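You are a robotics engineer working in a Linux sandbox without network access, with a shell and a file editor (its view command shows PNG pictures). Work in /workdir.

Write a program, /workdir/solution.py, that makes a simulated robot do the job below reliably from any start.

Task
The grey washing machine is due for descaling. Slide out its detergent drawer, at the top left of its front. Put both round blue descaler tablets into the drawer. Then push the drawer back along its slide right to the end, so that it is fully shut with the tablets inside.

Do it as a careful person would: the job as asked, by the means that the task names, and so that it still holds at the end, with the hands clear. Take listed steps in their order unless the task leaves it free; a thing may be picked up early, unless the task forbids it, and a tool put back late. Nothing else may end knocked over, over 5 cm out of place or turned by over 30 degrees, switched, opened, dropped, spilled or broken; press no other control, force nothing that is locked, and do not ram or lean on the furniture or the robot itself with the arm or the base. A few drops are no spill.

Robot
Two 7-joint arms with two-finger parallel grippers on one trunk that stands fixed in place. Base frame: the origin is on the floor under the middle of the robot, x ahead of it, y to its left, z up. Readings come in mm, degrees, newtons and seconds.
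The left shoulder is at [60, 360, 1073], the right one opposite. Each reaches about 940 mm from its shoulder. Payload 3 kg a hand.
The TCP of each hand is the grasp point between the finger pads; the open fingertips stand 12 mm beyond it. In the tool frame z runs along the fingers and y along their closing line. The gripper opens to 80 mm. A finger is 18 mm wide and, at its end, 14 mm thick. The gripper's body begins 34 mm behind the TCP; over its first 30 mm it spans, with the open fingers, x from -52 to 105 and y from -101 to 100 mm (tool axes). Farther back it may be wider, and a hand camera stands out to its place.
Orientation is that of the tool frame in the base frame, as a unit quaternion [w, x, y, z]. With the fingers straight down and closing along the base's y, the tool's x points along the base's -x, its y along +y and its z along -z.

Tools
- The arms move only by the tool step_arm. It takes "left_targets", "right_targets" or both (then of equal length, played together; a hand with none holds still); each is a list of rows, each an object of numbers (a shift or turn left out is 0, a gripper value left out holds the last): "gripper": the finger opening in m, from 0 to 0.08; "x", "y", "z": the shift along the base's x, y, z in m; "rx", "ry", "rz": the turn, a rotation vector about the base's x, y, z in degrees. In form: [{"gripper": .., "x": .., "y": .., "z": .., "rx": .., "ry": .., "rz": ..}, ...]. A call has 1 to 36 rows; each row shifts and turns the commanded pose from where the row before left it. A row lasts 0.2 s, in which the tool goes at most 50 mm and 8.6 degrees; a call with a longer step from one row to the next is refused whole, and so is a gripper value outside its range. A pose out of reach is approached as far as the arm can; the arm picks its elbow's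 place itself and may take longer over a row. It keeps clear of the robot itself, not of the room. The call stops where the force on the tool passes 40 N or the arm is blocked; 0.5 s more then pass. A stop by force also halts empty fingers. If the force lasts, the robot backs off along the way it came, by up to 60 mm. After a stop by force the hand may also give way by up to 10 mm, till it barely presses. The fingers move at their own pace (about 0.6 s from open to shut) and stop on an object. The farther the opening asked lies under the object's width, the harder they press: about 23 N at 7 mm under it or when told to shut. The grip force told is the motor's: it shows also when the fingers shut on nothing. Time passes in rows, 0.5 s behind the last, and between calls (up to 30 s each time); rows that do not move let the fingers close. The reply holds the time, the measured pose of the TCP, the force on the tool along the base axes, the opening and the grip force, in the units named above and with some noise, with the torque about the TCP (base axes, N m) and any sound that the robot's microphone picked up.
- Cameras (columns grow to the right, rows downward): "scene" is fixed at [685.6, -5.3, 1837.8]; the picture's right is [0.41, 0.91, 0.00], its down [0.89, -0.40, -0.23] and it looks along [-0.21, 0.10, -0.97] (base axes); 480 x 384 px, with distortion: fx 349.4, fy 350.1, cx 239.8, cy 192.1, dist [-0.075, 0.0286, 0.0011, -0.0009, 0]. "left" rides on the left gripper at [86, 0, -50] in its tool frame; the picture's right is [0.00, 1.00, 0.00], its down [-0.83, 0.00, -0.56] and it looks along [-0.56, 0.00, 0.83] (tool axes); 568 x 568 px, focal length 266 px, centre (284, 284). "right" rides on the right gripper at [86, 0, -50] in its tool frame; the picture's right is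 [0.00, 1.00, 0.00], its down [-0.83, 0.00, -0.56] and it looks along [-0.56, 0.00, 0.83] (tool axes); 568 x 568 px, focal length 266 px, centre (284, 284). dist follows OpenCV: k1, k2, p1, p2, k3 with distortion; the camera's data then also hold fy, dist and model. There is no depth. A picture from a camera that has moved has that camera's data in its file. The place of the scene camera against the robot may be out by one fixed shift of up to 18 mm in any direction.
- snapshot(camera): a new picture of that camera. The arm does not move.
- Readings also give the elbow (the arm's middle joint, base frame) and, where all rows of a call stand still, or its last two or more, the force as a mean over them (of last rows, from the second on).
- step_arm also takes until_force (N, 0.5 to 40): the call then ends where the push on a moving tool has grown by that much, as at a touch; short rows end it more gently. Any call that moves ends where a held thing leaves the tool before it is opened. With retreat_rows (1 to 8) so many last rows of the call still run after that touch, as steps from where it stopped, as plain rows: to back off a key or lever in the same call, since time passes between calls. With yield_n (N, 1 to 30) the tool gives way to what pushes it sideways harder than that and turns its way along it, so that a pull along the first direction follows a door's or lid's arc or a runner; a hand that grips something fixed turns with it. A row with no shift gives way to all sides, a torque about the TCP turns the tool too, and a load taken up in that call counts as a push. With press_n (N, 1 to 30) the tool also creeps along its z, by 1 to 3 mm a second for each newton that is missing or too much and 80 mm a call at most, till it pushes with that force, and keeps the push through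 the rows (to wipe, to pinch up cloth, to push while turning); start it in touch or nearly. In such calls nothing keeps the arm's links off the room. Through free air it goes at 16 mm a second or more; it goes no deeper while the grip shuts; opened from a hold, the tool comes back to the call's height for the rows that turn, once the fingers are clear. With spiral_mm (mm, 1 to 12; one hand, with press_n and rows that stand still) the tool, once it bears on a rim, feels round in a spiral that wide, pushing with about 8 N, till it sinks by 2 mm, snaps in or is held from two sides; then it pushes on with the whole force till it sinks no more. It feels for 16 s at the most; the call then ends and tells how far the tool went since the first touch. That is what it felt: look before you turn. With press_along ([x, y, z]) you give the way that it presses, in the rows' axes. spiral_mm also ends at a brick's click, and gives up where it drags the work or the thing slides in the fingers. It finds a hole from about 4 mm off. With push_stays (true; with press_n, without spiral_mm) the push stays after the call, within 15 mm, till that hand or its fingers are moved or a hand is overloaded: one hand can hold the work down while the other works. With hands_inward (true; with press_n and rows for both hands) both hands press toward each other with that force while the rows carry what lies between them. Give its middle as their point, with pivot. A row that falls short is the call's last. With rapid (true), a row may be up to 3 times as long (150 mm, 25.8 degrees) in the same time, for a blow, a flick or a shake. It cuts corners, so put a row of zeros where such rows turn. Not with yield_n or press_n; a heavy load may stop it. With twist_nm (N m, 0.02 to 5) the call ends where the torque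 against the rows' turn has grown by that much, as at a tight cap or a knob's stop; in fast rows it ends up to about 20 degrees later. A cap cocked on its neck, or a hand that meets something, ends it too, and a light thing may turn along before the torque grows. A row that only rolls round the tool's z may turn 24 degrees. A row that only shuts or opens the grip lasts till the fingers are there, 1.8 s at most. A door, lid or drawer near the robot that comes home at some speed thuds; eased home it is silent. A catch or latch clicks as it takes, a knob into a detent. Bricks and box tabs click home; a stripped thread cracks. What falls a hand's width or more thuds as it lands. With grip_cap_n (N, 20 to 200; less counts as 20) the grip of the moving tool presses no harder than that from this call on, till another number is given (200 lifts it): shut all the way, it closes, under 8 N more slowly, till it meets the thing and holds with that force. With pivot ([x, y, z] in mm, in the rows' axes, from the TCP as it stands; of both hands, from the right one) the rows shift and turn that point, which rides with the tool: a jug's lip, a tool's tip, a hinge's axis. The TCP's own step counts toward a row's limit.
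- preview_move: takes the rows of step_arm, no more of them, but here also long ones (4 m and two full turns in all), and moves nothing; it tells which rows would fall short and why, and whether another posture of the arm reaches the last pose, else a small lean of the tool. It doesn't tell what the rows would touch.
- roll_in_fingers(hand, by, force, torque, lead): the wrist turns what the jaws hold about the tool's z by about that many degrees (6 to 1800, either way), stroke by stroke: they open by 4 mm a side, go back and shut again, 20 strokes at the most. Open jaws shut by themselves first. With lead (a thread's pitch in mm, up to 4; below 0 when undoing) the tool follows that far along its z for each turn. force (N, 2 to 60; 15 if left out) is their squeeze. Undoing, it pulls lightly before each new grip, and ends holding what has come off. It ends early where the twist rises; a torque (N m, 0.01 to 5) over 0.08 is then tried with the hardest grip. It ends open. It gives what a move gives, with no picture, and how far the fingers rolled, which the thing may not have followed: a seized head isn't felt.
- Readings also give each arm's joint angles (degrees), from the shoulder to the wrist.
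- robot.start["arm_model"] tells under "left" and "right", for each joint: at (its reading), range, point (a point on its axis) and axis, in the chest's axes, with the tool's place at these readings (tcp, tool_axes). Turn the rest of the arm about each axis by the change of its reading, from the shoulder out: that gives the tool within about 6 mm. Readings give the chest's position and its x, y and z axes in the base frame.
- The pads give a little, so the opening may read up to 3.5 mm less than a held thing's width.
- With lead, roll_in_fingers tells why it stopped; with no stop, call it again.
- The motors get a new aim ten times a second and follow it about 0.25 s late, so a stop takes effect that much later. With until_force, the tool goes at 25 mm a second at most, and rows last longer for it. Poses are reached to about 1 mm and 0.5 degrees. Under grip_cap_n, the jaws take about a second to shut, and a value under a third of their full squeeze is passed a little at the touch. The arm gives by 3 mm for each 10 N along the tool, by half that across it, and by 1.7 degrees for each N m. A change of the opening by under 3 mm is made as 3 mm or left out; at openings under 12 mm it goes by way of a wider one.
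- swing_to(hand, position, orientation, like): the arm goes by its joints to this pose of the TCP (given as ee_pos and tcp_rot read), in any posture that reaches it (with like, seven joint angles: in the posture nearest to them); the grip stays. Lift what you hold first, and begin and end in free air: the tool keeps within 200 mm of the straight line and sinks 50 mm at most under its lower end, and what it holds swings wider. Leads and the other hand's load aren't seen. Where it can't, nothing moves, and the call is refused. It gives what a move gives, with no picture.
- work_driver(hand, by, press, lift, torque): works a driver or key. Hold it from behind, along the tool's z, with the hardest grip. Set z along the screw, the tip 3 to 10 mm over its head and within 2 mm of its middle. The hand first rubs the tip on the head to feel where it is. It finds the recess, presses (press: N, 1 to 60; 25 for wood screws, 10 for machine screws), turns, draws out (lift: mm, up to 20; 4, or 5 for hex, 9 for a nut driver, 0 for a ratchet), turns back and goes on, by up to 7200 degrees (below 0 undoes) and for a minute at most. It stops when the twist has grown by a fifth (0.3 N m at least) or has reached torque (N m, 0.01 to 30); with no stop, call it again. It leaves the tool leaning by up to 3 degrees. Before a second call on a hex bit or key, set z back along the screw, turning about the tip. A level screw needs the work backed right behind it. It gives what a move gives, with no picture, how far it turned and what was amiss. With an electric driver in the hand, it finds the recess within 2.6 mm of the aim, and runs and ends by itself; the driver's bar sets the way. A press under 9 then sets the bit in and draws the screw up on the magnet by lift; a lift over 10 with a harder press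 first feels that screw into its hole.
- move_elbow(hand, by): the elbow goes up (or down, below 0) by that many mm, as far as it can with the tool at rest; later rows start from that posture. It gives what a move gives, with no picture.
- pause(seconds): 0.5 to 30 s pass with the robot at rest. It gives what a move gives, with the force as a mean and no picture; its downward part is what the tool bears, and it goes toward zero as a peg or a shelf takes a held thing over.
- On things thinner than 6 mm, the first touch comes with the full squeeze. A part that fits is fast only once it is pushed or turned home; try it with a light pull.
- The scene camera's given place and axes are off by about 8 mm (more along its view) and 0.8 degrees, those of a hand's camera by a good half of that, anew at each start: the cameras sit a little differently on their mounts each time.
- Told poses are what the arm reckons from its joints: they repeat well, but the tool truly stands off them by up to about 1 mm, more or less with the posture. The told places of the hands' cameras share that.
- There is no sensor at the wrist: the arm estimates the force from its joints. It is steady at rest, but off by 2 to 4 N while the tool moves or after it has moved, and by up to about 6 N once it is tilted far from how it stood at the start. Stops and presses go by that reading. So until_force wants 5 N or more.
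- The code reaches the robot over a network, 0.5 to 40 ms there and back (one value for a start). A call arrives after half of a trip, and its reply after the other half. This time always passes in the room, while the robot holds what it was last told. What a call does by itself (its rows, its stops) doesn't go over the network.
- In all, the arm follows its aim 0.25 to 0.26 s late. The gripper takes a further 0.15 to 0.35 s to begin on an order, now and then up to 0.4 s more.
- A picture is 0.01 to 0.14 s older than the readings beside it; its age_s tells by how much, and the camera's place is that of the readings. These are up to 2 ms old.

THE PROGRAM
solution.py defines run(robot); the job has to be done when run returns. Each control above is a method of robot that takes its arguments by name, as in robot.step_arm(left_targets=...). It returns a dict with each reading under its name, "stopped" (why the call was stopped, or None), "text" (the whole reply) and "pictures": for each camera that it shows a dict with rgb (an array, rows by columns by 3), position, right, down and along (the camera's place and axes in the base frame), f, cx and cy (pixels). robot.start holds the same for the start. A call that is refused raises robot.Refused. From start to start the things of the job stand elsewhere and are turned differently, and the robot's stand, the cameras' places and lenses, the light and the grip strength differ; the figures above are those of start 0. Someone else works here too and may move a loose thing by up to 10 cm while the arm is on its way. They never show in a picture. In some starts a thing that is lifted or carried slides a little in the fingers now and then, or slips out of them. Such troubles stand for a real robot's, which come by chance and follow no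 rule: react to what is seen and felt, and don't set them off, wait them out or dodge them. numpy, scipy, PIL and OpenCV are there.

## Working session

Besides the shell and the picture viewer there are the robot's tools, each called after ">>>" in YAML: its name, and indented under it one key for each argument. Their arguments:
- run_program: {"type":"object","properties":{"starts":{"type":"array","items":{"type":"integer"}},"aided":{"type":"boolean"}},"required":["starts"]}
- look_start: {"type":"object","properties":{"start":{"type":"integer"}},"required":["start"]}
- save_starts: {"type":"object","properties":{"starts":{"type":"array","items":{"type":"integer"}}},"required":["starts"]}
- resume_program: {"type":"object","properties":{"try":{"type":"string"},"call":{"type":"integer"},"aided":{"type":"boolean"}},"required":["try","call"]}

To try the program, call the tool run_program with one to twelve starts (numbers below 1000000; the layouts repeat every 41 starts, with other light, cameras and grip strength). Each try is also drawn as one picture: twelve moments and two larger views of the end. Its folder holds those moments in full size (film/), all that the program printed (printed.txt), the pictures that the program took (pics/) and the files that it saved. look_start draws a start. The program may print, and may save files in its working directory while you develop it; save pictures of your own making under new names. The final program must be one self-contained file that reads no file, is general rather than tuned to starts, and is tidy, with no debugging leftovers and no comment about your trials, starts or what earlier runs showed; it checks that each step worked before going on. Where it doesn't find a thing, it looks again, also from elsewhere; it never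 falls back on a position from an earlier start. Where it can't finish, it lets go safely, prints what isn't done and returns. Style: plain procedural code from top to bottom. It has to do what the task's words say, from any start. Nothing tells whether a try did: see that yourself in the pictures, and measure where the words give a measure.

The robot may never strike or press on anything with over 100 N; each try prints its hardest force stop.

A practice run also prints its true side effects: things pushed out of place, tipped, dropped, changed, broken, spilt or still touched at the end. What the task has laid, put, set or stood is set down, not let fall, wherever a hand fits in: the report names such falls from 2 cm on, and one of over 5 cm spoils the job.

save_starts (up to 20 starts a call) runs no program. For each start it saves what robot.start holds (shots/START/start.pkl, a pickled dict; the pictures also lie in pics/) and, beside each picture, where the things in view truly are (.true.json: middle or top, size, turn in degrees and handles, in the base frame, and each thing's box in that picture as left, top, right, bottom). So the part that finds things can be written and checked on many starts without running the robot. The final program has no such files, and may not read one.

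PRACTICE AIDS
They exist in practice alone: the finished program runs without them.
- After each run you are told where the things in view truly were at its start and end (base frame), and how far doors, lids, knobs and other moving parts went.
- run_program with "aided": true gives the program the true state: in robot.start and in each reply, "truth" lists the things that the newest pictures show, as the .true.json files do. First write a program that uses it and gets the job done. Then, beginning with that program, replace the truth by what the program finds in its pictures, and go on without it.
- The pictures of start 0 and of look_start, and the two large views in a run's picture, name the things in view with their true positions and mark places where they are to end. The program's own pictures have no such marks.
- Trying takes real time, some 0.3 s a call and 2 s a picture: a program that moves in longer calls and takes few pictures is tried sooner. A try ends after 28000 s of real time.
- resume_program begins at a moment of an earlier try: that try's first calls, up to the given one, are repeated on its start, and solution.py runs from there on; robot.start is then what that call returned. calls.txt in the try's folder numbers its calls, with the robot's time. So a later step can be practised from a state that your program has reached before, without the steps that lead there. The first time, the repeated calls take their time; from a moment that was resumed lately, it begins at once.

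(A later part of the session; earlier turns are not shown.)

```bash
cd /workdir; cat dev/build.sh; wc -l dev/p*.py; cat dev/p1_model.py dev/p2_vision.py
```

```text
#!/bin/bash
cd /workdir/dev
cat p1_model.py p2_vision.py p3_machine.py p4_plan.py p5_job.py > /tmp/sol.py
[ "$1" = dbg ] && cat dbg.py >> /tmp/sol.py
python -m py_compile /tmp/sol.py && cp /tmp/sol.py ../solution.py && wc -l ../solution.py
  255 dev/p1_model.py
  204 dev/p2_vision.py
  108 dev/p3_machine.py
  358 dev/p4_plan.py
  385 dev/p5_job.py
 1310 total
"""Put two descaler tablets into the detergent drawer of the washing machine and shut it.

The work is planned in the machine's frame, which is found in the pictures of each run: its
origin is on the floor under the middle of the shut drawer's handle, u runs into the machine,
v to the left and z up. Lengths are in mm, angles in degrees, boxes (u0, u1, v0, v1, z0, z1).
A seventh number rounds a box off sideways by that radius, which also gives upright cylinders.
"""
from types import SimpleNamespace

import cv2
import numpy as np
from scipy.ndimage import gaussian_filter1d
from scipy.optimize import minimize
from scipy.sparse.csgraph import dijkstra
from scipy.spatial.transform import Rotation

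U, V, UP = np.eye(3)
OTHER = {"left": "right", "right": "left"}

HANDLE, HANDLE_THICKNESS = np.array([0.0, 0.0, 778.0]), 12.0
SLIDE = 164.0
TRAY_FLOOR, TRAY_RIM = 731.0, 791.0
TABLETS, TABLET_RADIUS, TABLET_HEIGHT = 2, 16.0, 13.0

FURNITURE = {
    "machine": (35, 640, -497, 97, 0, 865),
    "shelf": (158, 700, -547, 160, 920, 960),
    "counter": (85, 700, -2000, -540, 0, 838),
    "side panel": (90, 700, -540, -497, 0, 920),
    "dial": (2, 35, -210, -146, 760, 824),
    "buttons": (26, 35, -254, -96, 728, 756),
    "porthole": (-25, 35, -450, 50, 200, 718),
    "microwave": (226, 620, -328, 115, 960, 1232),
    "microwave controls": (212, 226, -318, -222, 985, 1200),
    "tubs": (280, 620, -310, 100, 1222, 1380),
    "board": (195, 470, 128, 160, 960, 1258),
    "air freshener": (323, 323, -510, -510, 960, 1020, 32),
    "plant pot": (428, 428, -492, -492, 960, 1100, 68),
    "leaves": (428, 428, -492, -492, 1085, 1271, 108),
    "bottle": (265, 342, -654, -592, 838, 1000),
    "sink wall": (420, 700, -2000, -600, 838, 2500),
    "wall": (-2000, 700, 156, 400, 0, 2500),
    "door frame": (-110, 0, 148, 160, 0, 2500),
    "door handle": (-900, -730, 100, 160, 1020, 1090),
    "overhead": (-2000, 700, -2000, 400, 1720, 2500),
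}
DRAWER = {
    "drawer front": (35, 49, -84, 84, 722, 836),
    "tray front": (49, 57, -70, 70, 725, TRAY_RIM),
    "tray right": (49, 245, -70, -67, 725, TRAY_RIM),
    "tray left": (49, 245, 67, 70, 725, TRAY_RIM),
    "tray": (57, 245, -67, 67, 725, TRAY_FLOOR),
    "handle": (-6, 35, -70, 70, 772, 784),
}
ELBOW_STRAIGHT = 30.0
ROBOT_PLATE = (-185, 185, -490, 490, 690, 742)
ROBOT_MAST = (-170, -90, -40, 40, 742, 2000)
HAND = [
    (-18, 18, -103, 103, -108, -34),
    (-25, 25, -70, 70, -108, -65),
    (-32, 32, -32, 32, -112, -88),
    (-18, 18, -93, 93, -148, -108),
    (-52, -28, -18, 18, -81, -45),
    (88, 103, -13, 13, -60, -49),
    (77, 112, -13, 13, -83, -60),
    (30, 80, -6, 6, -98, -70),
]


class Unfinished(Exception):
    """The job cannot be carried on."""


# ---------------------------------------------------------------- geometry

def unit(vector):
    return np.asarray(vector, float) / np.linalg.norm(vector, axis=-1, keepdims=True)


def turn(axis, degrees):
    return Rotation.from_rotvec(np.multiply.outer(np.radians(degrees), axis)).as_matrix()


def downward(yaw, tilt, lean=0.0):
    """Tool axes, fingers down: the camera toward -u turned by yaw, the camera's side raised by
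    tilt, and the fingers' closing line tipped by lean."""
    return turn(UP, yaw) @ np.diag([-1.0, 1.0, -1.0]) @ turn(V, tilt) @ turn(U, lean)


def turn_between(first, last):
    """The rotation vector, in radians, that takes axes to others."""
    return Rotation.from_matrix(last @ np.swapaxes(first, -1, -2)).as_rotvec()


def grid(*ranges):
    return np.stack(np.meshgrid(*ranges, indexing="ij"), -1).reshape(-1, len(ranges))


def measures(boxes):
    """Middles, half sizes and rounding radii of boxes."""
    numbers = np.array([(*box, 0)[:7] for box in boxes], float)
    low, high = numbers[:, 0:6:2], numbers[:, 1:6:2]
    return (low + high) / 2, (high - low) / 2, numbers[:, 6]


def obstacles(job):
    """The named boxes of the room, with the drawer as it now stands."""
    drawer = {name: (box[0] - job.pulled, box[1] - job.pulled, *box[2:])
              for name, box in DRAWER.items()}
    tablets = {f"tablet {number}": (u, u, v, v, z - TABLET_HEIGHT / 2, z + TABLET_HEIGHT / 2,
                                    TABLET_RADIUS)
               for number, (u, v, z) in enumerate(tablet.middle for tablet in job.tablets)}
    return {**FURNITURE, **drawer, **tablets}


def altered(job, **changes):
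    """The job's state as it would be after the changes."""
    return SimpleNamespace(**{**vars(job), **changes})


# ---------------------------------------------------------------- the arms' model

def arm_model(job, hand):
    """Joint axes and tool of an arm at its first readings, in the machine's frame."""
    start = job.robot.start
    model = start["arm_model"][hand]
    axes = job.axes.T @ np.array(start["chest axes"]).T
    chest = job.axes.T @ (np.array(start["chest position"]) - job.origin)
    limits = np.array(model["range"]).T
    limits[0, 3] = ELBOW_STRAIGHT
    return SimpleNamespace(
        at=np.array(model["at"]), limits=limits,
        points=np.array(model["point"]) @ axes.T + chest, lines=unit(model["axis"]) @ axes.T,
        tcp=axes @ model["tcp"] + chest, tool=axes @ np.array(model["tool_axes"]).T,
        inward=1 if hand == "right" else -1)


def set_frame(job, origin, yaw):
    job.origin, job.yaw, job.axes = origin, yaw, turn(UP, yaw)
    job.arms = {hand: arm_model(job, hand) for hand in OTHER}


def forward(arm, postures):
    """TCPs, tool axes, joint points and joint axes for rows of joint angles."""
    angles = np.radians(np.atleast_2d(postures) - arm.at)[:, :, None, None]
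    rotation = np.tile(np.eye(3), (len(angles), 1, 1))
    shift = np.zeros((len(angles), 3))
    points, lines = np.zeros((2, len(angles), 7, 3))
    for i in range(7):
        points[:, i] = rotation @ arm.points[i] + shift
        lines[:, i] = rotation @ arm.lines[i]
        skew = np.cross(np.eye(3), arm.lines[i])
        rotation = rotation @ (np.eye(3) + np.sin(angles[:, i]) * skew
                               + (1 - np.cos(angles[:, i])) * (skew @ skew))
        shift = points[:, i] - rotation @ arm.points[i]
    return rotation @ arm.tcp + shift, rotation @ arm.tool, points, lines


def inverse(arm, place, axes, postures, steps):
    """Bring postures to tool poses by least joint motion; also tell which of them got there."""
    postures = np.array(np.atleast_2d(postures), float)
    for _ in range(steps):
        tcp, tool, points, lines = forward(arm, postures)
        error = np.hstack([(place - tcp) / 200, turn_between(tool, axes)])
        jacobian = np.concatenate([np.cross(lines, tcp[:, None] - points) / 200, lines], 2)
        square = jacobian.transpose(0, 2, 1) @ jacobian + 2e-3 * np.eye(6)
        change = np.degrees(jacobian @ np.linalg.solve(square, error[..., None]))[..., 0]
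        change /= np.maximum(1, np.abs(change).max(1, keepdims=True) / 25)
        postures = np.clip(postures + change, arm.limits[0] + 3, arm.limits[1] - 3)
    return postures, np.abs(error).max(1) < 4e-3


def arm_balls(arm, postures):
    """Balls that cover an arm: middles and radii. The last four stand for the gripper."""
    tcp, tool, points, lines = forward(arm, postures)
    shoulder, upper, elbow, wrist = (points[:, i] for i in (1, 2, 3, 4))
    forearm = lines[:, 4] * ((wrist - elbow) * lines[:, 4]).sum(1, keepdims=True)
    bow = arm.inward * lines[:, 5]
    balls = [(shoulder + side * 55 * lines[:, 1], 75) for side in (-1, 1)]
    balls += [(shoulder - drop * UP, 80) for drop in (130, 260)]
    balls += [(shoulder + part * (upper - shoulder), 68) for part in (0.35, 0.6, 0.8)]
    balls += [(elbow + side * 50 * lines[:, 3], 66) for side in (-1, 1)]
    balls += [(wrist - part * forearm, 64) for part in (0.85, 0.7, 0.55)]
    balls += [(wrist - part * forearm + out * bow, 52)
              for part, out in ((0.4, 55), (0.25, 70), (0.12, 75))]
    balls += [(wrist + out * bow, 56) for out in (0, 40, 78)]
    balls += [(tcp - back * tool[:, :, 2], 49) for back in (135, 175, 215, 258)]
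    balls += [(tcp + tool @ np.array(at, float), radius) for at, radius in (
        ((0, -62, -80), 62), ((0, 62, -80), 62), ((85, 0, -65), 30), ((0, 0, -35), 55))]
    return np.stack([ball[0] for ball in balls], 1), np.array([ball[1] for ball in balls], float)


def ball_gaps(middles, radii, boxes):
    """Least distance between each row of balls and the boxes."""
    def corner(a, b):
        return np.where((a > 0) & (b > 0), np.hypot(a, b), np.maximum(a, b))

    centres, halves, rounds = measures(boxes)
    u, v, z = np.moveaxis(np.abs(middles[:, :, None] - centres) - halves, 3, 0)
    return (corner(corner(u, v) - rounds, z) - radii[:, None]).min((1, 2))


def hand_gaps(job, places, axes, opening, spared=()):
    """Least distance between the gripper and the room, by separating axes.

    The fingers may come near the boxes that are named in spared.
    """
    inner = opening / 2
    fingers = [(-9.5, 9.5, *sorted((side * inner, side * (inner + thick))), *reach)
               for side in (-1, 1)
               for thick, reach in ((14, (-6, 12)), (20, (-15, -6)), (26, (-34, -15)))]
    room = {name: box for name, box in obstacles(job).items()
            if name == "machine" or ball_gaps(places[None], np.full(len(places), 230), [box]) < 0}
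    part_middles, part_halves, _ = measures(fingers + HAND)
    centres, halves, rounds = measures(room.values())
    fixed = np.vstack([turn(UP, np.arange(0, 180, 22.5 if rounds.any() else 90)) @ U, UP])
    grace = np.zeros((len(part_middles), len(room)))
    grace[:len(fingers), [name in spared for name in room]] = 100
    gaps = []
    for first in range(0, len(places), 200):
        place, tool = places[first:first + 200], axes[first:first + 200]
        own = tool.transpose(0, 2, 1)
        crossed = np.cross(np.eye(3)[None, :, None], own[:, None]).reshape(-1, 9, 3)
        ways = np.concatenate([np.tile(fixed, (len(own), 1, 1)), own, unit(crossed + 1e-6)], 1)
        extent = np.abs(ways) @ halves.T + np.hypot(ways[..., :1], ways[..., 1:2]) * rounds
        part_at = ways @ (place[:, :, None] + tool @ part_middles.T)
        apart = (np.abs(part_at[..., None] - (ways @ centres.T)[:, :, None])
                 - (np.abs(ways @ tool) @ part_halves.T)[..., None] - extent[:, :, None])
        gaps.append((apart.max(1) + grace).min((1, 2)))
    return np.concatenate(gaps)


def arm_gaps(job, hand, postures, beside):
    """Least distance of an arm's links from the room, and of arm and gripper from the robot.

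    The other arm is taken to stand in the posture beside.
    """
    middles, radii = arm_balls(job.arms[hand], postures)
    theirs, their_radii = arm_balls(job.arms[OTHER[hand]], beside)

    def between(a, a_radii, b, b_radii):
        distance = np.linalg.norm(a[:, :, None] - b[:, None], axis=3)
        return (distance - a_radii[:, None] - b_radii).min((1, 2))

    return np.min([
        ball_gaps(middles[:, 4:-4], radii[4:-4], obstacles(job).values()),
        ball_gaps(middles[:, 4:] @ job.axes.T + job.origin, radii[4:], [ROBOT_PLATE, ROBOT_MAST]),
        between(middles[:, 4:], radii[4:], theirs, their_radii),
        between(middles[:, -11:], radii[-11:], middles[:, :6], radii[:6])], axis=0)


def joint_room(arm, postures):
    return np.minimum(postures - arm.limits[0], arm.limits[1] - postures).min(-1)


# ---------------------------------------------------------------- seeing

PAD_CORNER = np.array([9.0, 9.5, -4.0])
SURE_FIT, TRAY_FIT = 0.78, 0.5
FLAT_SIGHT = 0.25
SUPPORTS = ("shelf", "machine", "counter", "tray")
SOLID = ("machine", "shelf", "counter", "microwave", "wall", "drawer front")


def tool_pose(readings, hand):
    """TCP and tool axes in the base frame."""
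    w, x, y, z = readings[f"{hand}_tcp_rot"]
    return np.array(readings[f"{hand}_ee_pos"], float), Rotation.from_quat([x, y, z, w]).as_matrix()


def view_of(picture):
    """A picture with its camera in the base frame, freed of distortion."""
    lens = np.array([[picture["f"], 0, picture["cx"] - 0.5],
                     [0, picture.get("fy", picture["f"]), picture["cy"] - 0.5], [0, 0, 1]])
    rgb = np.ascontiguousarray(picture["rgb"], np.uint8)
    if "dist" in picture:
        rgb = cv2.undistort(rgb, lens, np.array(picture["dist"], float))
    axes = np.column_stack([picture[name] for name in ("right", "down", "along")])
    return SimpleNamespace(rgb=rgb, lens=lens, place=np.array(picture["position"], float),
                           axes=Rotation.from_matrix(axes).as_matrix(),
                           free=np.ones(rgb.shape[:2], np.uint8))


def eye_of(job, view):
    return job.axes.T @ (view.place - job.origin)


def brightness(view, blur):
    return cv2.GaussianBlur(np.log(view.rgb.astype(np.float32).mean(2) + 25), (0, 0), blur)


def project(view, points):
    """Pixels of points in the base frame; those behind the camera land far outside."""
    local = (points - view.place) @ view.axes
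    pixels = (local / np.maximum(local[..., 2:], 1e-3)) @ view.lens.T
    return np.where(local[..., 2:] > 10, np.clip(pixels[..., :2], -3000, 3000), -3000)


def sample(image, pixels):
    """The image's values at pixels, NaN outside it."""
    flat = pixels.reshape(-1, 2).astype(np.float32)
    rows = np.pad(flat, ((0, -len(flat) % 1024), (0, 0))).reshape(-1, 1024, 2)
    values = cv2.remap(image, rows, None, cv2.INTER_LINEAR, borderValue=np.nan)
    return values.ravel()[:len(flat)].reshape(pixels.shape[:-1])


def polish(score, start, step):
    """The nearest maximum of score."""
    simplex = np.vstack([start, start + np.diag(step)])
    return minimize(lambda x: -score(x), start, method="Nelder-Mead",
                    options={"initial_simplex": simplex, "xatol": 0.02, "fatol": 1e-4}).x


def mount_error(picture, readings, hand):
    """How a hand's camera sits off its given place, from the pads' borders on the fingers.

    Returns its shift in its own axes and its roll.
    """
    view = view_of(picture)
    tcp, tool = tool_pose(readings, hand)
    x, y, z = PAD_CORNER + V * readings[f"{hand}_finger_gap"] / 2
    pairs = [((x, y + 0.8, z + s), (x, y - 0.8, z + s)) for s in np.linspace(2, 14, 8)]
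    pairs += [((x - s, y + 0.4, z - 0.8), (x - s, y - 0.4, z + 0.8)) for s in np.linspace(2, 15, 8)]
    pairs = np.concatenate([pairs, np.array(pairs) * [1, -1, 1]])
    local = (pairs @ tool.T + tcp - view.place) @ view.axes

    def contrast(image, shifts, roll):
        points = (local - np.reshape(shifts, (-1, 1, 1, 3))) @ turn(UP, roll)
        values = sample(image, ((points / points[..., 2:]) @ view.lens.T)[..., :2])
        return np.tanh(np.nan_to_num(values[..., 0] - values[..., 1]) * 2).mean(1)

    shifts = grid(np.arange(-15.0, 16), np.arange(-15.0, 16), np.arange(-26.0, 27, 1.5))
    best = shifts[contrast(brightness(view, 1.5), shifts, 0).argmax()]
    image = brightness(view, 2.0)
    best = polish(lambda e: contrast(image, e[:3], e[3])[0], np.append(best, 0), [0.5] * 3 + [0.2])
    return best[:3], best[3]


def hand_view(job, hand, picture, readings):
    """A hand camera's picture with the mount's error taken out and the gripper masked."""
    view = view_of(picture)
    shift, roll = job.mounts[hand]
    view.place = view.place + view.axes @ shift
    view.axes = view.axes @ turn(UP, roll)
    tcp, tool = tool_pose(readings, hand)
    inner = readings[f"{hand}_finger_gap"] / 2
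    for side in (-1, 1):
        for thick, reach in ((16, (-6, 13)), (28, (-36, -6))):
            corners = grid((-11, 11), side * (inner + np.array([-1, thick])), reach)
            outline = cv2.convexHull(project(view, corners @ tool.T + tcp).astype(np.int32))
            cv2.fillConvexPoly(view.free, outline, 0)
    view.free[int(project(view, tcp + tool @ (21, 0, -32))[1]):] = 0
    return view


def hidden(job, eyes, points):
    """Which points lie behind or in something solid, this taken 3 mm smaller all round."""
    centres, halves, _ = measures(obstacles(job)[name] for name in SOLID)
    eyes, ways = eyes[..., None, :], (points - eyes)[..., None, :] + 1e-9
    ends = np.array([(centres + side * (halves - 3) - eyes) / ways for side in (-1, 1)])
    near, far = ends.min(0).max(-1), ends.max(0).min(-1)
    return ((near <= far) & (near > 0) & (near < 1)).any(-1)


def blue_spots(view):
    """Patches that are bluer than what lies around them and than the grey gripper, whose body
    fills the picture's last rows. They are cut out at many levels."""
    rgb = cv2.GaussianBlur(view.rgb.astype(np.float32), (0, 0), 1) + 20
    blue = np.log(rgb[..., 2] / rgb[..., 0])
    blue -= np.median(blue[-25:])
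    usable = (view.free > 0) & (rgb.mean(2) > 60)
    for level in np.arange(-0.04, 0.34, 0.02):
        above = ((blue > level) & usable).astype(np.uint8)
        above = cv2.morphologyEx(above, cv2.MORPH_OPEN, np.ones((3, 3), np.uint8))
        _, labels, stats, _ = cv2.connectedComponentsWithStats(above)
        for label in np.flatnonzero((stats[:, 4] > 30) & (stats[:, 4] < 12000)):
            left, top, width, height, _ = stats[label]
            window = np.s_[max(top - 8, 0):top + height + 8, max(left - 8, 0):left + width + 8]
            core = (labels[window] == label).astype(np.uint8)
            rings = [cv2.dilate(core, np.ones((size, size), np.uint8)) for size in (5, 13)]
            inside = np.median(blue[window][core > 0])
            outside = np.median(blue[window][rings[1] > rings[0]])
            if inside > max(0.06, outside + 0.05) and level > outside + 0.25 * (inside - outside):
                yield labels == label


def with_halves(spot):
    """A patch and, if it has a waist, its parts on both sides of that."""
    outlines, _ = cv2.findContours(spot.astype(np.uint8), cv2.RETR_EXTERNAL, cv2.CHAIN_APPROX_NONE)
    outline = max(outlines, key=len)[:, 0]
    hull = cv2.convexHull(outline)
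    dents = np.array([cv2.pointPolygonTest(hull, point.tolist(), True) for point in outline])
    if dents.max() < max(1.5, len(outline) / 80):
        return [spot]
    outline = np.roll(outline, -dents.argmax(), 0)
    facing = outline[len(outline) // 4:-len(outline) // 4] - outline[0]
    across, down = facing[np.linalg.norm(facing, axis=1).argmin()]
    rows, columns = np.indices(spot.shape)
    side = (rows - outline[0, 1]) * across > (columns - outline[0, 0]) * down
    return [part for part in (spot, spot & side, spot & ~side) if part.sum() > 30]


def as_tablet(job, view, spot):
    """Read a blue patch as a tablet that lies flat on something; None if nothing is there.

    It has its middle, the name of its support, and fit: the share of overlap between
    the patch and its outline.
    """
    room, eye = obstacles(job), eye_of(job, view)
    row, column = np.argwhere(spot).mean(0)
    way = unit(job.axes.T @ view.axes @ np.linalg.solve(view.lens, [column, row, 1]))
    if way[2] > -FLAT_SIGHT:
        return None
    rim = turn(UP, np.arange(0, 360, 15)) @ (TABLET_RADIUS * U)
    rim = np.vstack([rim + side * TABLET_HEIGHT / 2 * UP for side in (-1, 1)])
    for name in SUPPORTS:
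        u0, u1, v0, v1, _, top = room[name]
        reach = (top + TABLET_HEIGHT / 2 - eye[2]) / way[2]
        middle = eye + reach * way
        over = reach > 0 and u0 - 8 < middle[0] < u1 and v0 - 8 < middle[1] < v1 + 8
        if not over or hidden(job, eye, middle + max(TRAY_RIM - middle[2], 0) * way / way[2]):
            continue
        outline = project(view, (middle + rim) @ job.axes.T + job.origin)
        shape = cv2.fillConvexPoly(np.zeros(spot.shape, np.uint8), cv2.convexHull(
            (outline * 16).astype(np.int32)), 1, shift=4) > 0
        return SimpleNamespace(middle=middle, support=name,
                               fit=(shape & spot).sum() / (shape | spot).sum())
    return None


def tablets_in(job, view):
    """The tablets in a picture, the best seen first. In the drawer they need not lie flat."""
    found = [as_tablet(job, view, part) for spot in blue_spots(view) for part in with_halves(spot)]
    tablets = []
    for tablet in sorted(filter(None, found), key=lambda tablet: -tablet.fit):
        if (tablet.fit > (TRAY_FIT if tablet.support == "tray" else SURE_FIT)
                and all(np.linalg.norm(tablet.middle - kept.middle) > 22 for kept in tablets)):
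            tablets.append(tablet)
    return tablets


def overlook(job, eyes, middle, steepness):
    """Which eyes look down on a tablet and its surroundings, with at least that sine."""
    around = middle + grid((-18, 18), (-18, 18), (0,))
    return ~hidden(job, eyes[..., None, :], around).any(-1) & (unit(eyes - middle)[..., 2] > steepness)


def note_tablets(job, view):
    """Take the tablets' places from a picture; keep only those known before that it cannot show."""
    seen = tablets_in(job, view)
    for tablet in job.tablets:
        around = tablet.middle + grid((-20, 20), (-20, 20), (0,))
        shown = sample(view.free.astype(np.float32), project(view, around @ job.axes.T + job.origin))
        in_sight = (shown > 0.9).all() and overlook(job, eye_of(job, view), tablet.middle, 0.35)
        if not in_sight and all(np.linalg.norm(tablet.middle - new.middle) > 26 for new in seen):
            seen.append(tablet)
    job.tablets = sorted(seen, key=lambda tablet: tablet.fit < SURE_FIT)[:TABLETS]
```

```bash
cd /workdir; cat dev/p3_machine.py dev/p4_plan.py
```

```text
# Borders between dark and bright: where they run, and the way to their brighter side.
BORDERS = [
    ((156, 156, -540, -200, 957, 957), U), ((156, 156, -200, 140, 957, 957), U),
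    ((158, 158, -490, -200, 918, 918), U), ((158, 158, -200, 90, 918, 918), U),
    ((165, 290, -549, -549, 956, 956), V),
    ((226, 226, -320, 110, 978, 978), -U), ((227, 227, 119, 119, 985, 1220), V),
    ((251, 251, -328, -328, 985, 1100), U), ((251, 251, -328, -328, 1100, 1220), U),
    ((228, 250, -328, -328, 974, 974), -V),
    ((193, 193, -1100, -720, 838, 838), -U), ((195, 380, -712, -712, 838, 838), V),
    ((70, 150, -499, -499, 859, 859), V), ((40, 100, 94, 94, 861, 861), V),
    ((35, 35, -490, 90, 855, 855), UP),
    ((69, 69, -490, -200, 860, 860), U), ((61, 61, -490, -200, 860, 860), -U),
    ((69, 69, -200, 80, 860, 860), U), ((61, 61, -200, 80, 860, 860), -U),
    ((70, 150, -483, -483, 860, 860), V), ((70, 150, -489, -489, 860, 860), -V),
    ((35, 35, -84, -84, 735, 850), V), ((35, 35, -94, -94, 735, 850), -V),
    ((35, 35, -435, -280, 832, 832), UP), ((35, 35, -440, -440, 765, 828), -V),
    ((35, 35, -275, -275, 790, 828), V),
    ((36, 36, -478, -478, 636, 682), V), ((36, 36, -436, -436, 636, 682), -V),
]
DRAWER_BORDERS = [
    ((35, 35, -65, 65, 785, 785), UP), ((35, 35, -60, 60, 761, 761), -UP),
    ((35, 35, -70, -70, 763, 782), -V), ((35, 35, 70, 70, 763, 782), V),
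]
TRAY_BORDERS = [
    ((49, 49, -60, 60, 791, 791), U), ((49, 49, -45, 45, 836, 836), U),
    ((57, 57, -60, 60, 791, 791), -U),
]


def room_angle(views):
    """The angle, up to quarter turns, along which most level edges in the pictures run."""
    votes = np.zeros(180)
    for view in views:
        image = brightness(view, 1.5)
        across, down = cv2.Sobel(image, -1, 1, 0), cv2.Sobel(image, -1, 0, 1)
        rows, columns = np.nonzero((np.hypot(across, down) > 0.15) & (view.free > 0))
        a, b = across[rows, columns], down[rows, columns]
        normals = np.column_stack([a, b, -a * columns - b * rows]) @ view.lens @ view.axes.T
        angles = np.degrees(np.arctan2(normals[:, 1], normals[:, 0]))
        votes += np.bincount(np.round(2 * angles).astype(int) % 180, minlength=180)
    return gaussian_filter1d(votes, 2, mode="wrap").argmax() / 2


def border_pairs(borders, width, count):
    """Pairs of points along the borders, one on the bright side and one on the dark."""
    return np.array([(point + width * way, point - width * way) for box, way in borders
                     for point in np.linspace(*np.reshape(box, (3, 2)).T, count)])


def border_match(views, pairs):
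    """A function that tells how many pairs fit the pictures, for rows of origins and one yaw."""
    images = [np.where(view.free > 0, brightness(view, 1.2), np.nan) for view in views]

    def match(origins, yaw):
        points = np.reshape(origins, (-1, 1, 1, 3)) + pairs @ turn(UP, yaw).T
        total = 0
        for view, image in zip(views, images):
            values = sample(image, project(view, points))
            total += np.nansum(np.tanh(4 * (values[..., 0] - values[..., 1])), 1)
        return total

    return match


def best_origin(match, around, yaw, reach, step):
    """The best origin on a grid along the machine's axes: its score, its lead, and itself."""
    shifts = grid(*(np.arange(-side, side + 1, step) for side in reach), [0.0])
    origins = around + shifts @ turn(UP, yaw).T
    scores = np.concatenate([match(origins[i:i + 500], yaw) for i in range(0, len(origins), 500)])
    best = scores.argmax()
    rivals = scores[np.linalg.norm(origins - origins[best], axis=1) > 25]
    return scores[best], scores[best] - rivals.max(initial=0), origins[best]


def machine_in(scene, hand_views):
    """Origin and yaw of the machine's frame, or None if the pictures do not show it clearly."""
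    borders = BORDERS + DRAWER_BORDERS
    angle = room_angle([scene] + hand_views)
    rough = border_match([scene] + hand_views, border_pairs(borders, 9, 3))
    fits = {yaw: best_origin(rough, turn(UP, yaw) @ (600, 0, 0), yaw, (500, 1200), 12)
            for yaw in (angle - 90, angle)}
    yaw = max(fits, key=lambda yaw: fits[yaw][0])
    fine = border_match(hand_views, border_pairs(borders, 2.5, 10))
    score, lead, origin = best_origin(fine, fits[yaw][2], yaw, (25, 100), 2.5)
    return (origin, yaw) if score > 100 and lead > 15 else None


def refine_frame(job, view):
    """Fit the machine's frame to one more picture, together with all the earlier ones."""
    pairs = border_pairs(BORDERS if job.pulled else BORDERS + DRAWER_BORDERS, 1.5, 12)
    job.matches.append(border_match([view], pairs[~hidden(job, eye_of(job, view), pairs[:, 0])]))
    best = polish(lambda x: sum(match([x[0], x[1], 0], x[2])[0] for match in job.matches),
                  np.append(job.origin[:2], job.yaw), [2, 2, 0.3])
    set_frame(job, np.append(best[:2], 0), best[2])


def drawer_in(job, view, doubt):
    """How far the drawer stands out in a picture, within doubt of where it is taken to be.

    None if that cannot be told.
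    """
    pairs = border_pairs(DRAWER_BORDERS + TRAY_BORDERS, 1.5, 12)
    pairs = pairs[~hidden(job, eye_of(job, view), pairs[:, 0] - job.pulled * U)]
    pulls = np.arange(max(job.pulled - doubt, -4), min(job.pulled + doubt, SLIDE + 5))
    scores = border_match([view], pairs)(job.origin - np.outer(pulls, job.axes @ U), job.yaw)
    rival = scores[np.abs(pulls - pulls[scores.argmax()]) > 8].max()
    sure = scores.max() > max(16, 1.5 * rival) and eye_of(job, view)[0] < -job.pulled
    return pulls[scores.argmax()] if sure else None


# ---------------------------------------------------------------- planning

ARM_MARGIN, JOINT_MARGIN, TRAVEL_MARGIN = 15.0, 9.0, 25.0
WORK_ZONE = (-330, 300, -560, 150, 700, 1350)
CAMERA, CAMERA_LOOK = np.array([86.0, 0.0, -50.0]), np.array([-0.56, 0.0, 0.83])
HANDLE_OPENING, PICK_OPENING, RELEASE_OPENING, FULL_OPENING = 40.0, 50.0, 40.0, 80.0
SHORT_OF_TOUCH = 4.0
OPEN_GROUND = {"shelf": ((190, -470, 0), (210, -395, 0)), "machine": ((72, -300, 0), (80, -90, 0))}


def posture_of(job, hand):
    return np.array(job.now[f"{hand}_joint angles"], float)


def clearance(job, hand, postures, beside):
    tcp, tool, _, _ = forward(job.arms[hand], postures)
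    return np.minimum(arm_gaps(job, hand, postures, beside),
                      hand_gaps(job, tcp, tool, job.now[f"{hand}_finger_gap"]))


def rest_posture(job, hand):
    """A posture near the upright fold that an arm can get to, off the room and out of the work."""
    arm = job.arms[hand]
    fold = np.array([0, -35, 0, 130, 0, 85, 0])
    postures = fold + job.rng.uniform(-1, 1, (3000, 7)) * [55, 25, 30, 25, 20, 30, 70]
    postures = postures[joint_room(arm, postures) > JOINT_MARGIN]
    middles, radii = arm_balls(arm, postures)
    aside = ball_gaps(middles[:, 7:], radii[7:], [WORK_ZONE])
    outward = -arm.inward * (middles[:, 7:] @ job.axes.T + job.origin)[..., 1]
    own_side = (outward - radii[7:]).min(1)
    free = clearance(job, hand, postures, posture_of(job, OTHER[hand]))
    off_furniture = ball_gaps(middles[:, 7:], radii[7:], FURNITURE.values())
    merit = (np.minimum(aside, 150) + np.minimum(own_side, 220) + np.minimum(off_furniture, 220)
             + 5 * np.minimum(free, 60) - 0.3 * np.abs(postures - fold).sum(1))
    best = np.argsort(-merit)[:20]
    path, _ = route(job, hand, postures[best], merit.max() - merit[best])
    return posture_of(job, hand) if path is None else path[-1]


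def route(job, hand, goals, costs):
    """Postures that lead an arm, straight by its joints, to one of the goals; and its number."""
    arm, start, beside = job.arms[hand], posture_of(job, hand), posture_of(job, OTHER[hand])
    ends = np.vstack([start, goals, job.rests.get(hand, start)])
    first, second = ends[job.rng.integers(len(ends), size=(2, 900))]
    first[::3] = start
    vias = first + job.rng.uniform(0, 1, (900, 1)) ** 2 * (second - first)
    vias += job.rng.normal(size=(900, 7)) * job.rng.uniform(4, 35, (900, 1))
    tcp, tool, _, _ = forward(arm, first[:90])
    raised = tcp + job.rng.uniform((-80, -80, 0), (40, 60, 240), (90, 3))
    vias[:90] = inverse(arm, raised, tool, first[:90], 5)[0]
    vias = vias[joint_room(arm, vias) > JOINT_MARGIN]
    vias = vias[clearance(job, hand, vias, beside) > TRAVEL_MARGIN + 15][:300]
    nodes = np.vstack([ends, vias])
    gaps = clearance(job, hand, nodes, beside)
    lengths = np.linalg.norm((nodes[:, None] - nodes) * [1.5, 1.5, 1, 1, 0.6, 0.6, 0.4], axis=2)
    weights = 10 + lengths * (1 + lengths / 600)
    sound = set()

    def clear(a, b):
        degrees = np.abs(nodes[b] - nodes[a]).max()
        parts = np.linspace(0, 1, int(degrees / 1.5) + 2)
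        wanted = np.minimum(gaps[a] + 0.4 * degrees * parts, gaps[b] + 0.4 * degrees * (1 - parts))
        postures = nodes[a] + parts[:, None] * (nodes[b] - nodes[a])
        return (clearance(job, hand, postures, beside) >= np.minimum(wanted - 3, TRAVEL_MARGIN)).all()

    for _ in range(400):
        distances, previous = dijkstra(weights, indices=0, return_predecessors=True)
        totals = distances[1:len(goals) + 1] + 10 * np.asarray(costs)
        if not np.isfinite(totals.min()):
            break
        path = [totals.argmin() + 1]
        while path[0]:
            path.insert(0, previous[path[0]])
        for a, b in zip(path, path[1:]):
            if (a, b) not in sound and not clear(a, b):
                weights[a, b] = weights[b, a] = 0
                break
            sound.add((a, b))
        else:
            return nodes[path], path[-1] - 1
    return None, None


def stop(places, axes, opening, margin, spared=(), pulled=None):
    """One stop of a course: a tool pose for each candidate, and the rules for the way there.

    The gripper keeps the margin from all but the spared boxes; the drawer slides on to pulled.
    """
    return SimpleNamespace(places=places, axes=axes, opening=opening, margin=margin,
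                           spared=spared, pulled=pulled)


def reach_for(job, hand, places, axes, tries):
    """Clear postures for tool poses, from random beginnings; and the pose's number for each."""
    arm = job.arms[hand]
    wrists = places - 215 * axes[:, :, 2]
    which = np.flatnonzero(np.linalg.norm(wrists - arm.points[1], axis=1) < 800)
    if not len(which):
        return which, np.zeros((0, 7))
    which = job.rng.choice(which, tries)
    seeds = job.rng.uniform([-90, -60, -90, 60, -160, 0, -200],
                            [90, 70, 90, 160, 160, 160, 110], (tries, 7))
    seeds[::10] = posture_of(job, hand)
    postures, reached = inverse(arm, places[which], axes[which], seeds, 25)
    good = reached & (joint_room(arm, postures) > JOINT_MARGIN)
    good &= arm_gaps(job, hand, postures, job.rests[OTHER[hand]]) > ARM_MARGIN
    return which[good], postures[good]


def rehearse(job, hand, course, which, postures):
    """Lead postures along their candidates' courses. The cost of each grows with every
    narrow pass, and is infinite where the arm cannot follow or comes too near something."""
    arm, stops = job.arms[hand], list(course.values())
    costs, postures = np.zeros(len(which)), postures.copy()
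    for last, goal in zip(stops[:1] + stops, stops):
        alive = np.flatnonzero(np.isfinite(costs))
        if not len(alive):
            break
        places, axes = last.places[which[alive]], last.axes[which[alive]]
        shifts = goal.places[which[alive]] - places
        turns = turn_between(axes, goal.axes[which[alive]])
        count = int(max(np.linalg.norm(shifts, axis=1).max() / 18,
                        np.degrees(np.linalg.norm(turns, axis=1).max()) / 7)) + 1
        slide = 0 if goal.pulled is None else (goal.pulled - job.pulled) / count
        slack = np.full(len(alive), 15.0)
        for part in np.arange(1, count + 1) / count:
            job = altered(job, pulled=job.pulled + slide)
            on = np.flatnonzero(slack > 0)
            if not len(on):
                break
            place = places[on] + part * shifts[on]
            tool = Rotation.from_rotvec(part * turns[on]).as_matrix() @ axes[on]
            moved, reached = inverse(arm, place, tool, postures[alive[on]], 4)
            smooth = np.abs(moved - postures[alive[on]]).max(1) < 16
            postures[alive[on]] = moved
            slack[on] = np.min([
                np.where(reached & smooth, slack[on], -1), joint_room(arm, moved) - JOINT_MARGIN,
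                arm_gaps(job, hand, moved, job.rests[OTHER[hand]]) - ARM_MARGIN,
                hand_gaps(job, place, tool, goal.opening, goal.spared) - goal.margin], 0)
        costs[alive] += np.where(slack > 0, (15 - slack) ** 2 / 8, np.inf)
    return costs


def plans_for(job, hand, course, costs, tries=2000):
    """The best ways in which a hand can run one of the candidate courses."""
    entry, usable = course["entry"], np.flatnonzero(np.isfinite(costs))
    which, postures = reach_for(job, hand, entry.places[usable], entry.axes[usable], tries)
    which = usable[which]
    totals = (costs[which] + 0.03 * np.abs(postures - posture_of(job, hand)).sum(1)
              + rehearse(job, hand, course, which, postures))
    return [SimpleNamespace(hand=hand, posture=postures[i], cost=totals[i], course=course,
                            number=which[i])
            for i in np.argsort(totals)[:8] if np.isfinite(totals[i])]


def pointing(pitch, slant, roll):
    """Tool axes, fingers toward the machine, pitched down and slanted to the left."""
    return turn(V, pitch) @ turn(UP, slant) @ turn(V, 90) @ turn(UP, roll)


def handle_plans(job, hand, pull):
    """Ways to come at the drawer's handle, grip it, draw it out to pull and leave."""
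    count = 1000
    pitch, slant = job.rng.uniform(5, 36, count), job.rng.uniform(-40, 48, count)
    axes = pointing(pitch, slant, job.rng.choice([90, -90], count))
    shut = HANDLE + np.outer(job.rng.uniform(-35, 35, count), V) - 2 * axes[:, :, 2]
    grip, drawn, back = shut - job.pulled * U, shut - pull * U, 45 * axes[:, :, 2]
    course = {"entry": stop(grip - back, axes, HANDLE_OPENING, 15),
              "grip": stop(grip, axes, HANDLE_OPENING, 7, ["handle"]),
              "drawn": stop(drawn, axes, HANDLE_OPENING, 7, ["handle"], pull),
              "exit": stop(drawn - back, axes, HANDLE_OPENING, 7, ["handle"])}
    costs = 0.3 * np.abs(pitch - 20) + 0.5 * np.abs(slant) + 0.2 * np.abs(grip[:, 1])
    return plans_for(job, hand, course, costs)


def slide_plans(job, hand, goal):
    """Ways to slide the open drawer on or back, with shut fingertips against its front plate."""
    count = 2000
    outer, inner, _, _, _, top = DRAWER["drawer front"]
    face, way, pitches = (inner, -U, (85, 110)) if goal > job.pulled else (outer, U, (5, 80))
    pitch, slant = job.rng.uniform(*pitches, count), job.rng.uniform(-40, 40, count)
    axes = pointing(pitch, slant, job.rng.uniform(-180, 180, count))
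    corners = grid((-9.5, 9.5), (-14, 14), (12,)) @ axes.transpose(0, 2, 1)
    tips = corners[np.arange(count), (corners @ way).argmax(1)]
    spots = job.rng.uniform((face, -40, top - 28), (face, 40, top - 12), (count, 3))
    near = spots - tips - SHORT_OF_TOUCH * way
    first, last = near - job.pulled * U, near - goal * U
    gap, back = 12 * way, 45 * axes[:, :, 2]
    plate = ["drawer front"]
    course = {"entry": stop(first - gap - back, axes, 0, 15),
              "before": stop(first - gap, axes, 0, 4),
              "near": stop(first, axes, 0, 2),
              "slid": stop(last, axes, 0, 2, plate, goal),
              "off": stop(last - gap, axes, 0, 2, plate),
              "exit": stop(last - gap - back, axes, 0, 4, plate)}
    costs = 0.3 * np.abs(slant) + 0.2 * np.abs(spots[:, 1]) - 20 * axes[:, :, 2] @ way
    return plans_for(job, hand, course, costs)


def look_plans(job, hand, target):
    """Ways to hold a hand's camera so that it shows the target and what lies around it."""
    count = 600
    axes = downward(job.rng.uniform(-180, 180, count), job.rng.uniform(-40, 40, count))
    distance = job.rng.uniform(200, 380, count)
    sight = (axes @ turn(V, job.rng.uniform(0, 20, count))) @ CAMERA_LOOK
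    eyes = target - distance[:, None] * sight
    course = {"entry": stop(eyes - axes @ CAMERA, axes, FULL_OPENING, TRAVEL_MARGIN)}
    costs = np.where(overlook(job, eyes, target, 0.7), 0.05 * distance, np.inf)
    return plans_for(job, hand, course, costs, tries=600)


def within_reach(job, hand, candidates, count):
    """So many draws from those candidates (places, angles, costs) that a hand can take, or None."""
    places, angles, costs = candidates
    if not len(places):
        return None
    which, _ = reach_for(job, hand, places, downward(*angles.T), 2000)
    if not len(which):
        return None
    chances = (costs[which] - costs[which].min() + 8) ** -2.0
    draws = job.rng.choice(which, count, p=chances / chances.sum())
    return [values[draws] for values in candidates]


def grasps(job, tablet):
    """Poses in which the fingers fit around a tablet, their tips just clear of its support."""
    count = 4000
    angles = job.rng.uniform((-180, -48, 0), (180, 48, 0), (count, 3))
    axes = downward(*angles.T)
    sine, cosine = axes[:, 2, 0], -axes[:, 2, 2]
    pinch = np.column_stack([-7 * sine, np.zeros(count), np.full(count, 9.0)])
    places = tablet.middle - (axes @ pinch[..., None])[..., 0]
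    places[:, 2] = tablet.middle[2] - TABLET_HEIGHT / 2 + 1.3 + 12 * cosine + 9 * np.abs(sine)
    fit = hand_gaps(job, places, axes, PICK_OPENING, [tablet.support]) > 7
    return places[fit], angles[fit], 0.6 * np.abs(angles[fit, 1])


def releases(job):
    """Poses in which the fingers get deep into the open drawer, beside what lies in it.

    The first tablet goes to the left, so that there is room for the second.
    """
    count = 6000
    places = job.rng.uniform((78, -24, 784), (165, 24, 784), (count, 3)) - job.pulled * U
    angles = job.rng.uniform((-25, -14, -14), (25, 28, 14), (count, 3))
    angles[::4, 0] += 180
    angles[::2, 2] *= 0.2
    axes = downward(*angles.T)
    fit = hand_gaps(job, places, axes, RELEASE_OPENING) > 3.5
    sinking = np.flatnonzero(fit)
    while len(sinking):
        sinking = sinking[hand_gaps(job, places[sinking] - UP, axes[sinking], RELEASE_OPENING) > 3.5]
        places[sinking] -= UP
    costs = 4 * (places[:, 2] - 760)
    taken = [tablet.middle for tablet in job.tablets if tablet.support == "tray"] or job.released
    if not taken:
        costs += np.maximum(14 - places[:, 1], 0)
    for spot in taken:
        apart = np.linalg.norm((places + 9 * axes[:, :, 2] - spot)[:, :2], axis=1)
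        costs += 3 * np.maximum(38 - apart, 0)
    return places[fit], angles[fit], costs[fit]


def approach(job, places, axes, opening, tablet):
    """The first stops of a course that comes down on a tablet from the open side, and their costs.

    Where the hand hovers, its camera has to look down on the tablet.
    """
    back, rise = 14 + 70 * job.rng.uniform(0, 1, (2, len(places))) ** 2
    hover = places - back[:, None] * axes[:, :, 2] + np.outer(rise, UP)
    retreat = job.rng.uniform((-110, -40, 0), (0, 30, 40), (len(places), 3))
    course = {"entry": stop(hover + retreat, axes, opening, 15),
              "hover": stop(hover, axes, opening, 6),
              "touch": stop(places, axes, opening, 6, [tablet.support])}
    seen = overlook(job, hover + axes @ CAMERA, tablet.middle, 0.48)
    return course, np.where(seen, 0.1 * (back + rise), np.inf)


def carry_plans(job, hand, tablet, picks, drops):
    """Ways to take a tablet and bring it, low over the shelf and the machine's top, to a drop.

    Without drops it is laid on the machine's top, nearer to the drawer.
    """
    count, draw, top = 3000, job.rng.uniform, FURNITURE["machine"][5]
    picks = within_reach(job, hand, picks, count)
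    if not picks:
        return []
    grip, angles, costs = picks
    if drops:
        drops, base = within_reach(job, hand, drops, count), []
        if not drops:
            return []
        low, last_angles, drop_costs = drops
    else:
        low, base = draw(*OPEN_GROUND["machine"], (count, 3)), ["machine"]
        low[:, 2] = top + TABLET_HEIGHT / 2 + grip[:, 2] - tablet.middle[2]
        last_angles = angles + np.outer(draw(-180, 180, count), (1, 0, 0))
        drop_costs = 0.1 * np.abs(low[:, 1] + 170)
        for other in job.tablets:
            drop_costs += np.maximum(90 - np.linalg.norm(low - other.middle, axis=1), 0)
    change = (last_angles - angles + 180) % 360 - 180
    long_way = np.abs(change[:, 0]) + draw(0, 200, count) > 290
    change[:, 0] -= 360 * np.sign(change[:, 0]) * long_way
    parts = np.maximum.accumulate(draw((-0.5, -0.5, 0), (2, 1.5, 3), (count, 3)).clip(0, 1), 1)
    axes, turned_axes, out_axes, down_axes, last_axes = (
        downward(*(angles.T + part * change.T)) for part in (0, *parts.T, 1))

    course, approach_costs = approach(job, grip, axes, PICK_OPENING, tablet)
    lifted = grip - 14 * axes[:, :, 2] + 14 * UP
    edge = np.array(FURNITURE[tablet.support][0:6:2]) + 28
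    clear = np.maximum(lifted + draw((-110, -70, 0), (0, 30, 20), (count, 3)), edge)
    turned = clear + np.outer(90 * draw(0, 1, count) ** 4, UP)
    out = np.column_stack([draw(70, 110, count), np.maximum(clear[:, 1], -450), turned[:, 2]])
    height = top + 30 + 70 * draw(0, 1, count) ** 2
    over = np.column_stack([draw(66, 85, count), low[:, 1] - draw(0, 45, count), height])
    stretch = draw(-25, 35, count).clip(0)
    outward = unit(np.cross(over - job.arms[hand].points[1], UP)) * stretch[:, None]
    down = out + draw(0, 0.4, (count, 1)) * (over - out)
    down[:, 2] = height
    above = np.column_stack([low[:, :2], height])
    width = 2 * TABLET_RADIUS
    course.update(lifted=stop(lifted, axes, width, 6, [tablet.support]),
                  clear=stop(clear, axes, width, 6),
                  turned=stop(turned, turned_axes, width, 8),
                  out=stop(out, out_axes, width, 8),
                  down=stop(down, turn(outward, 1) @ down_axes, width, 8),
                  over=stop(over, turn(outward, 1) @ last_axes, width, 8),
                  sight=stop((over + above) / 2, turn(outward, 0.5) @ last_axes, width, 8),
                  above=stop(above, last_axes, width, 8),
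                  near=stop(low + 18 * UP, last_axes, width, 8),
                  low=stop(low, last_axes, RELEASE_OPENING, 3, base))
    costs = (costs + drop_costs + 0.05 * np.abs(change[:, 0]) * (2 - parts[:, 0]) + 0.3 * stretch
             + 0.2 * (out - lifted)[:, 2] + 0.6 * (height - top) + 0.1 * np.abs(down - out)[:, 1])
    return plans_for(job, hand, course, costs + approach_costs)


def drag_plans(job, hand, tablet):
    """Ways to set one fingertip on a hemmed-in tablet and draw it into the open."""
    count, draw = 20000, job.rng.uniform
    tilt, aside = draw(-45, 58, count), draw((-7, -7, 0), (2, 2, 0), (count, 3))
    axes = downward(draw(-180, 180, count), tilt)
    finger = job.rng.choice([-1, 1], count) * (FULL_OPENING / 2 + 6)
    tips = np.column_stack([-9 * np.sign(tilt), finger, np.full(count, 12.0)])
    places = tablet.middle + aside + TABLET_HEIGHT / 2 * UP - (axes @ tips[..., None])[..., 0]
    shifts = draw(*OPEN_GROUND[tablet.support], (count, 3)) - tablet.middle * (1, 1, 0)
    costs = 0.3 * np.abs(tilt) + 0.2 * np.linalg.norm(shifts, axis=1) + np.linalg.norm(aside, axis=1)
    keep = hand_gaps(job, places, axes, FULL_OPENING, [tablet.support]) > 7
    for other in job.tablets:
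        way = tablet.middle + np.linspace(0.2, 1, 9)[:, None, None] * shifts
        keep &= np.linalg.norm(way - other.middle, axis=2).min(0) > 2 * TABLET_RADIUS + 4
    keep = np.repeat(np.flatnonzero(keep), 5)
    places, axes, drawn = places[keep], axes[keep], (places + shifts)[keep]
    course, approach_costs = approach(job, places, axes, FULL_OPENING, tablet)
    course.update(drawn=stop(drawn, axes, FULL_OPENING, 6, [tablet.support]),
                  exit=stop(drawn + 30 * UP, axes, FULL_OPENING, 6, [tablet.support]))
    return plans_for(job, hand, course, costs[keep] + approach_costs)
```

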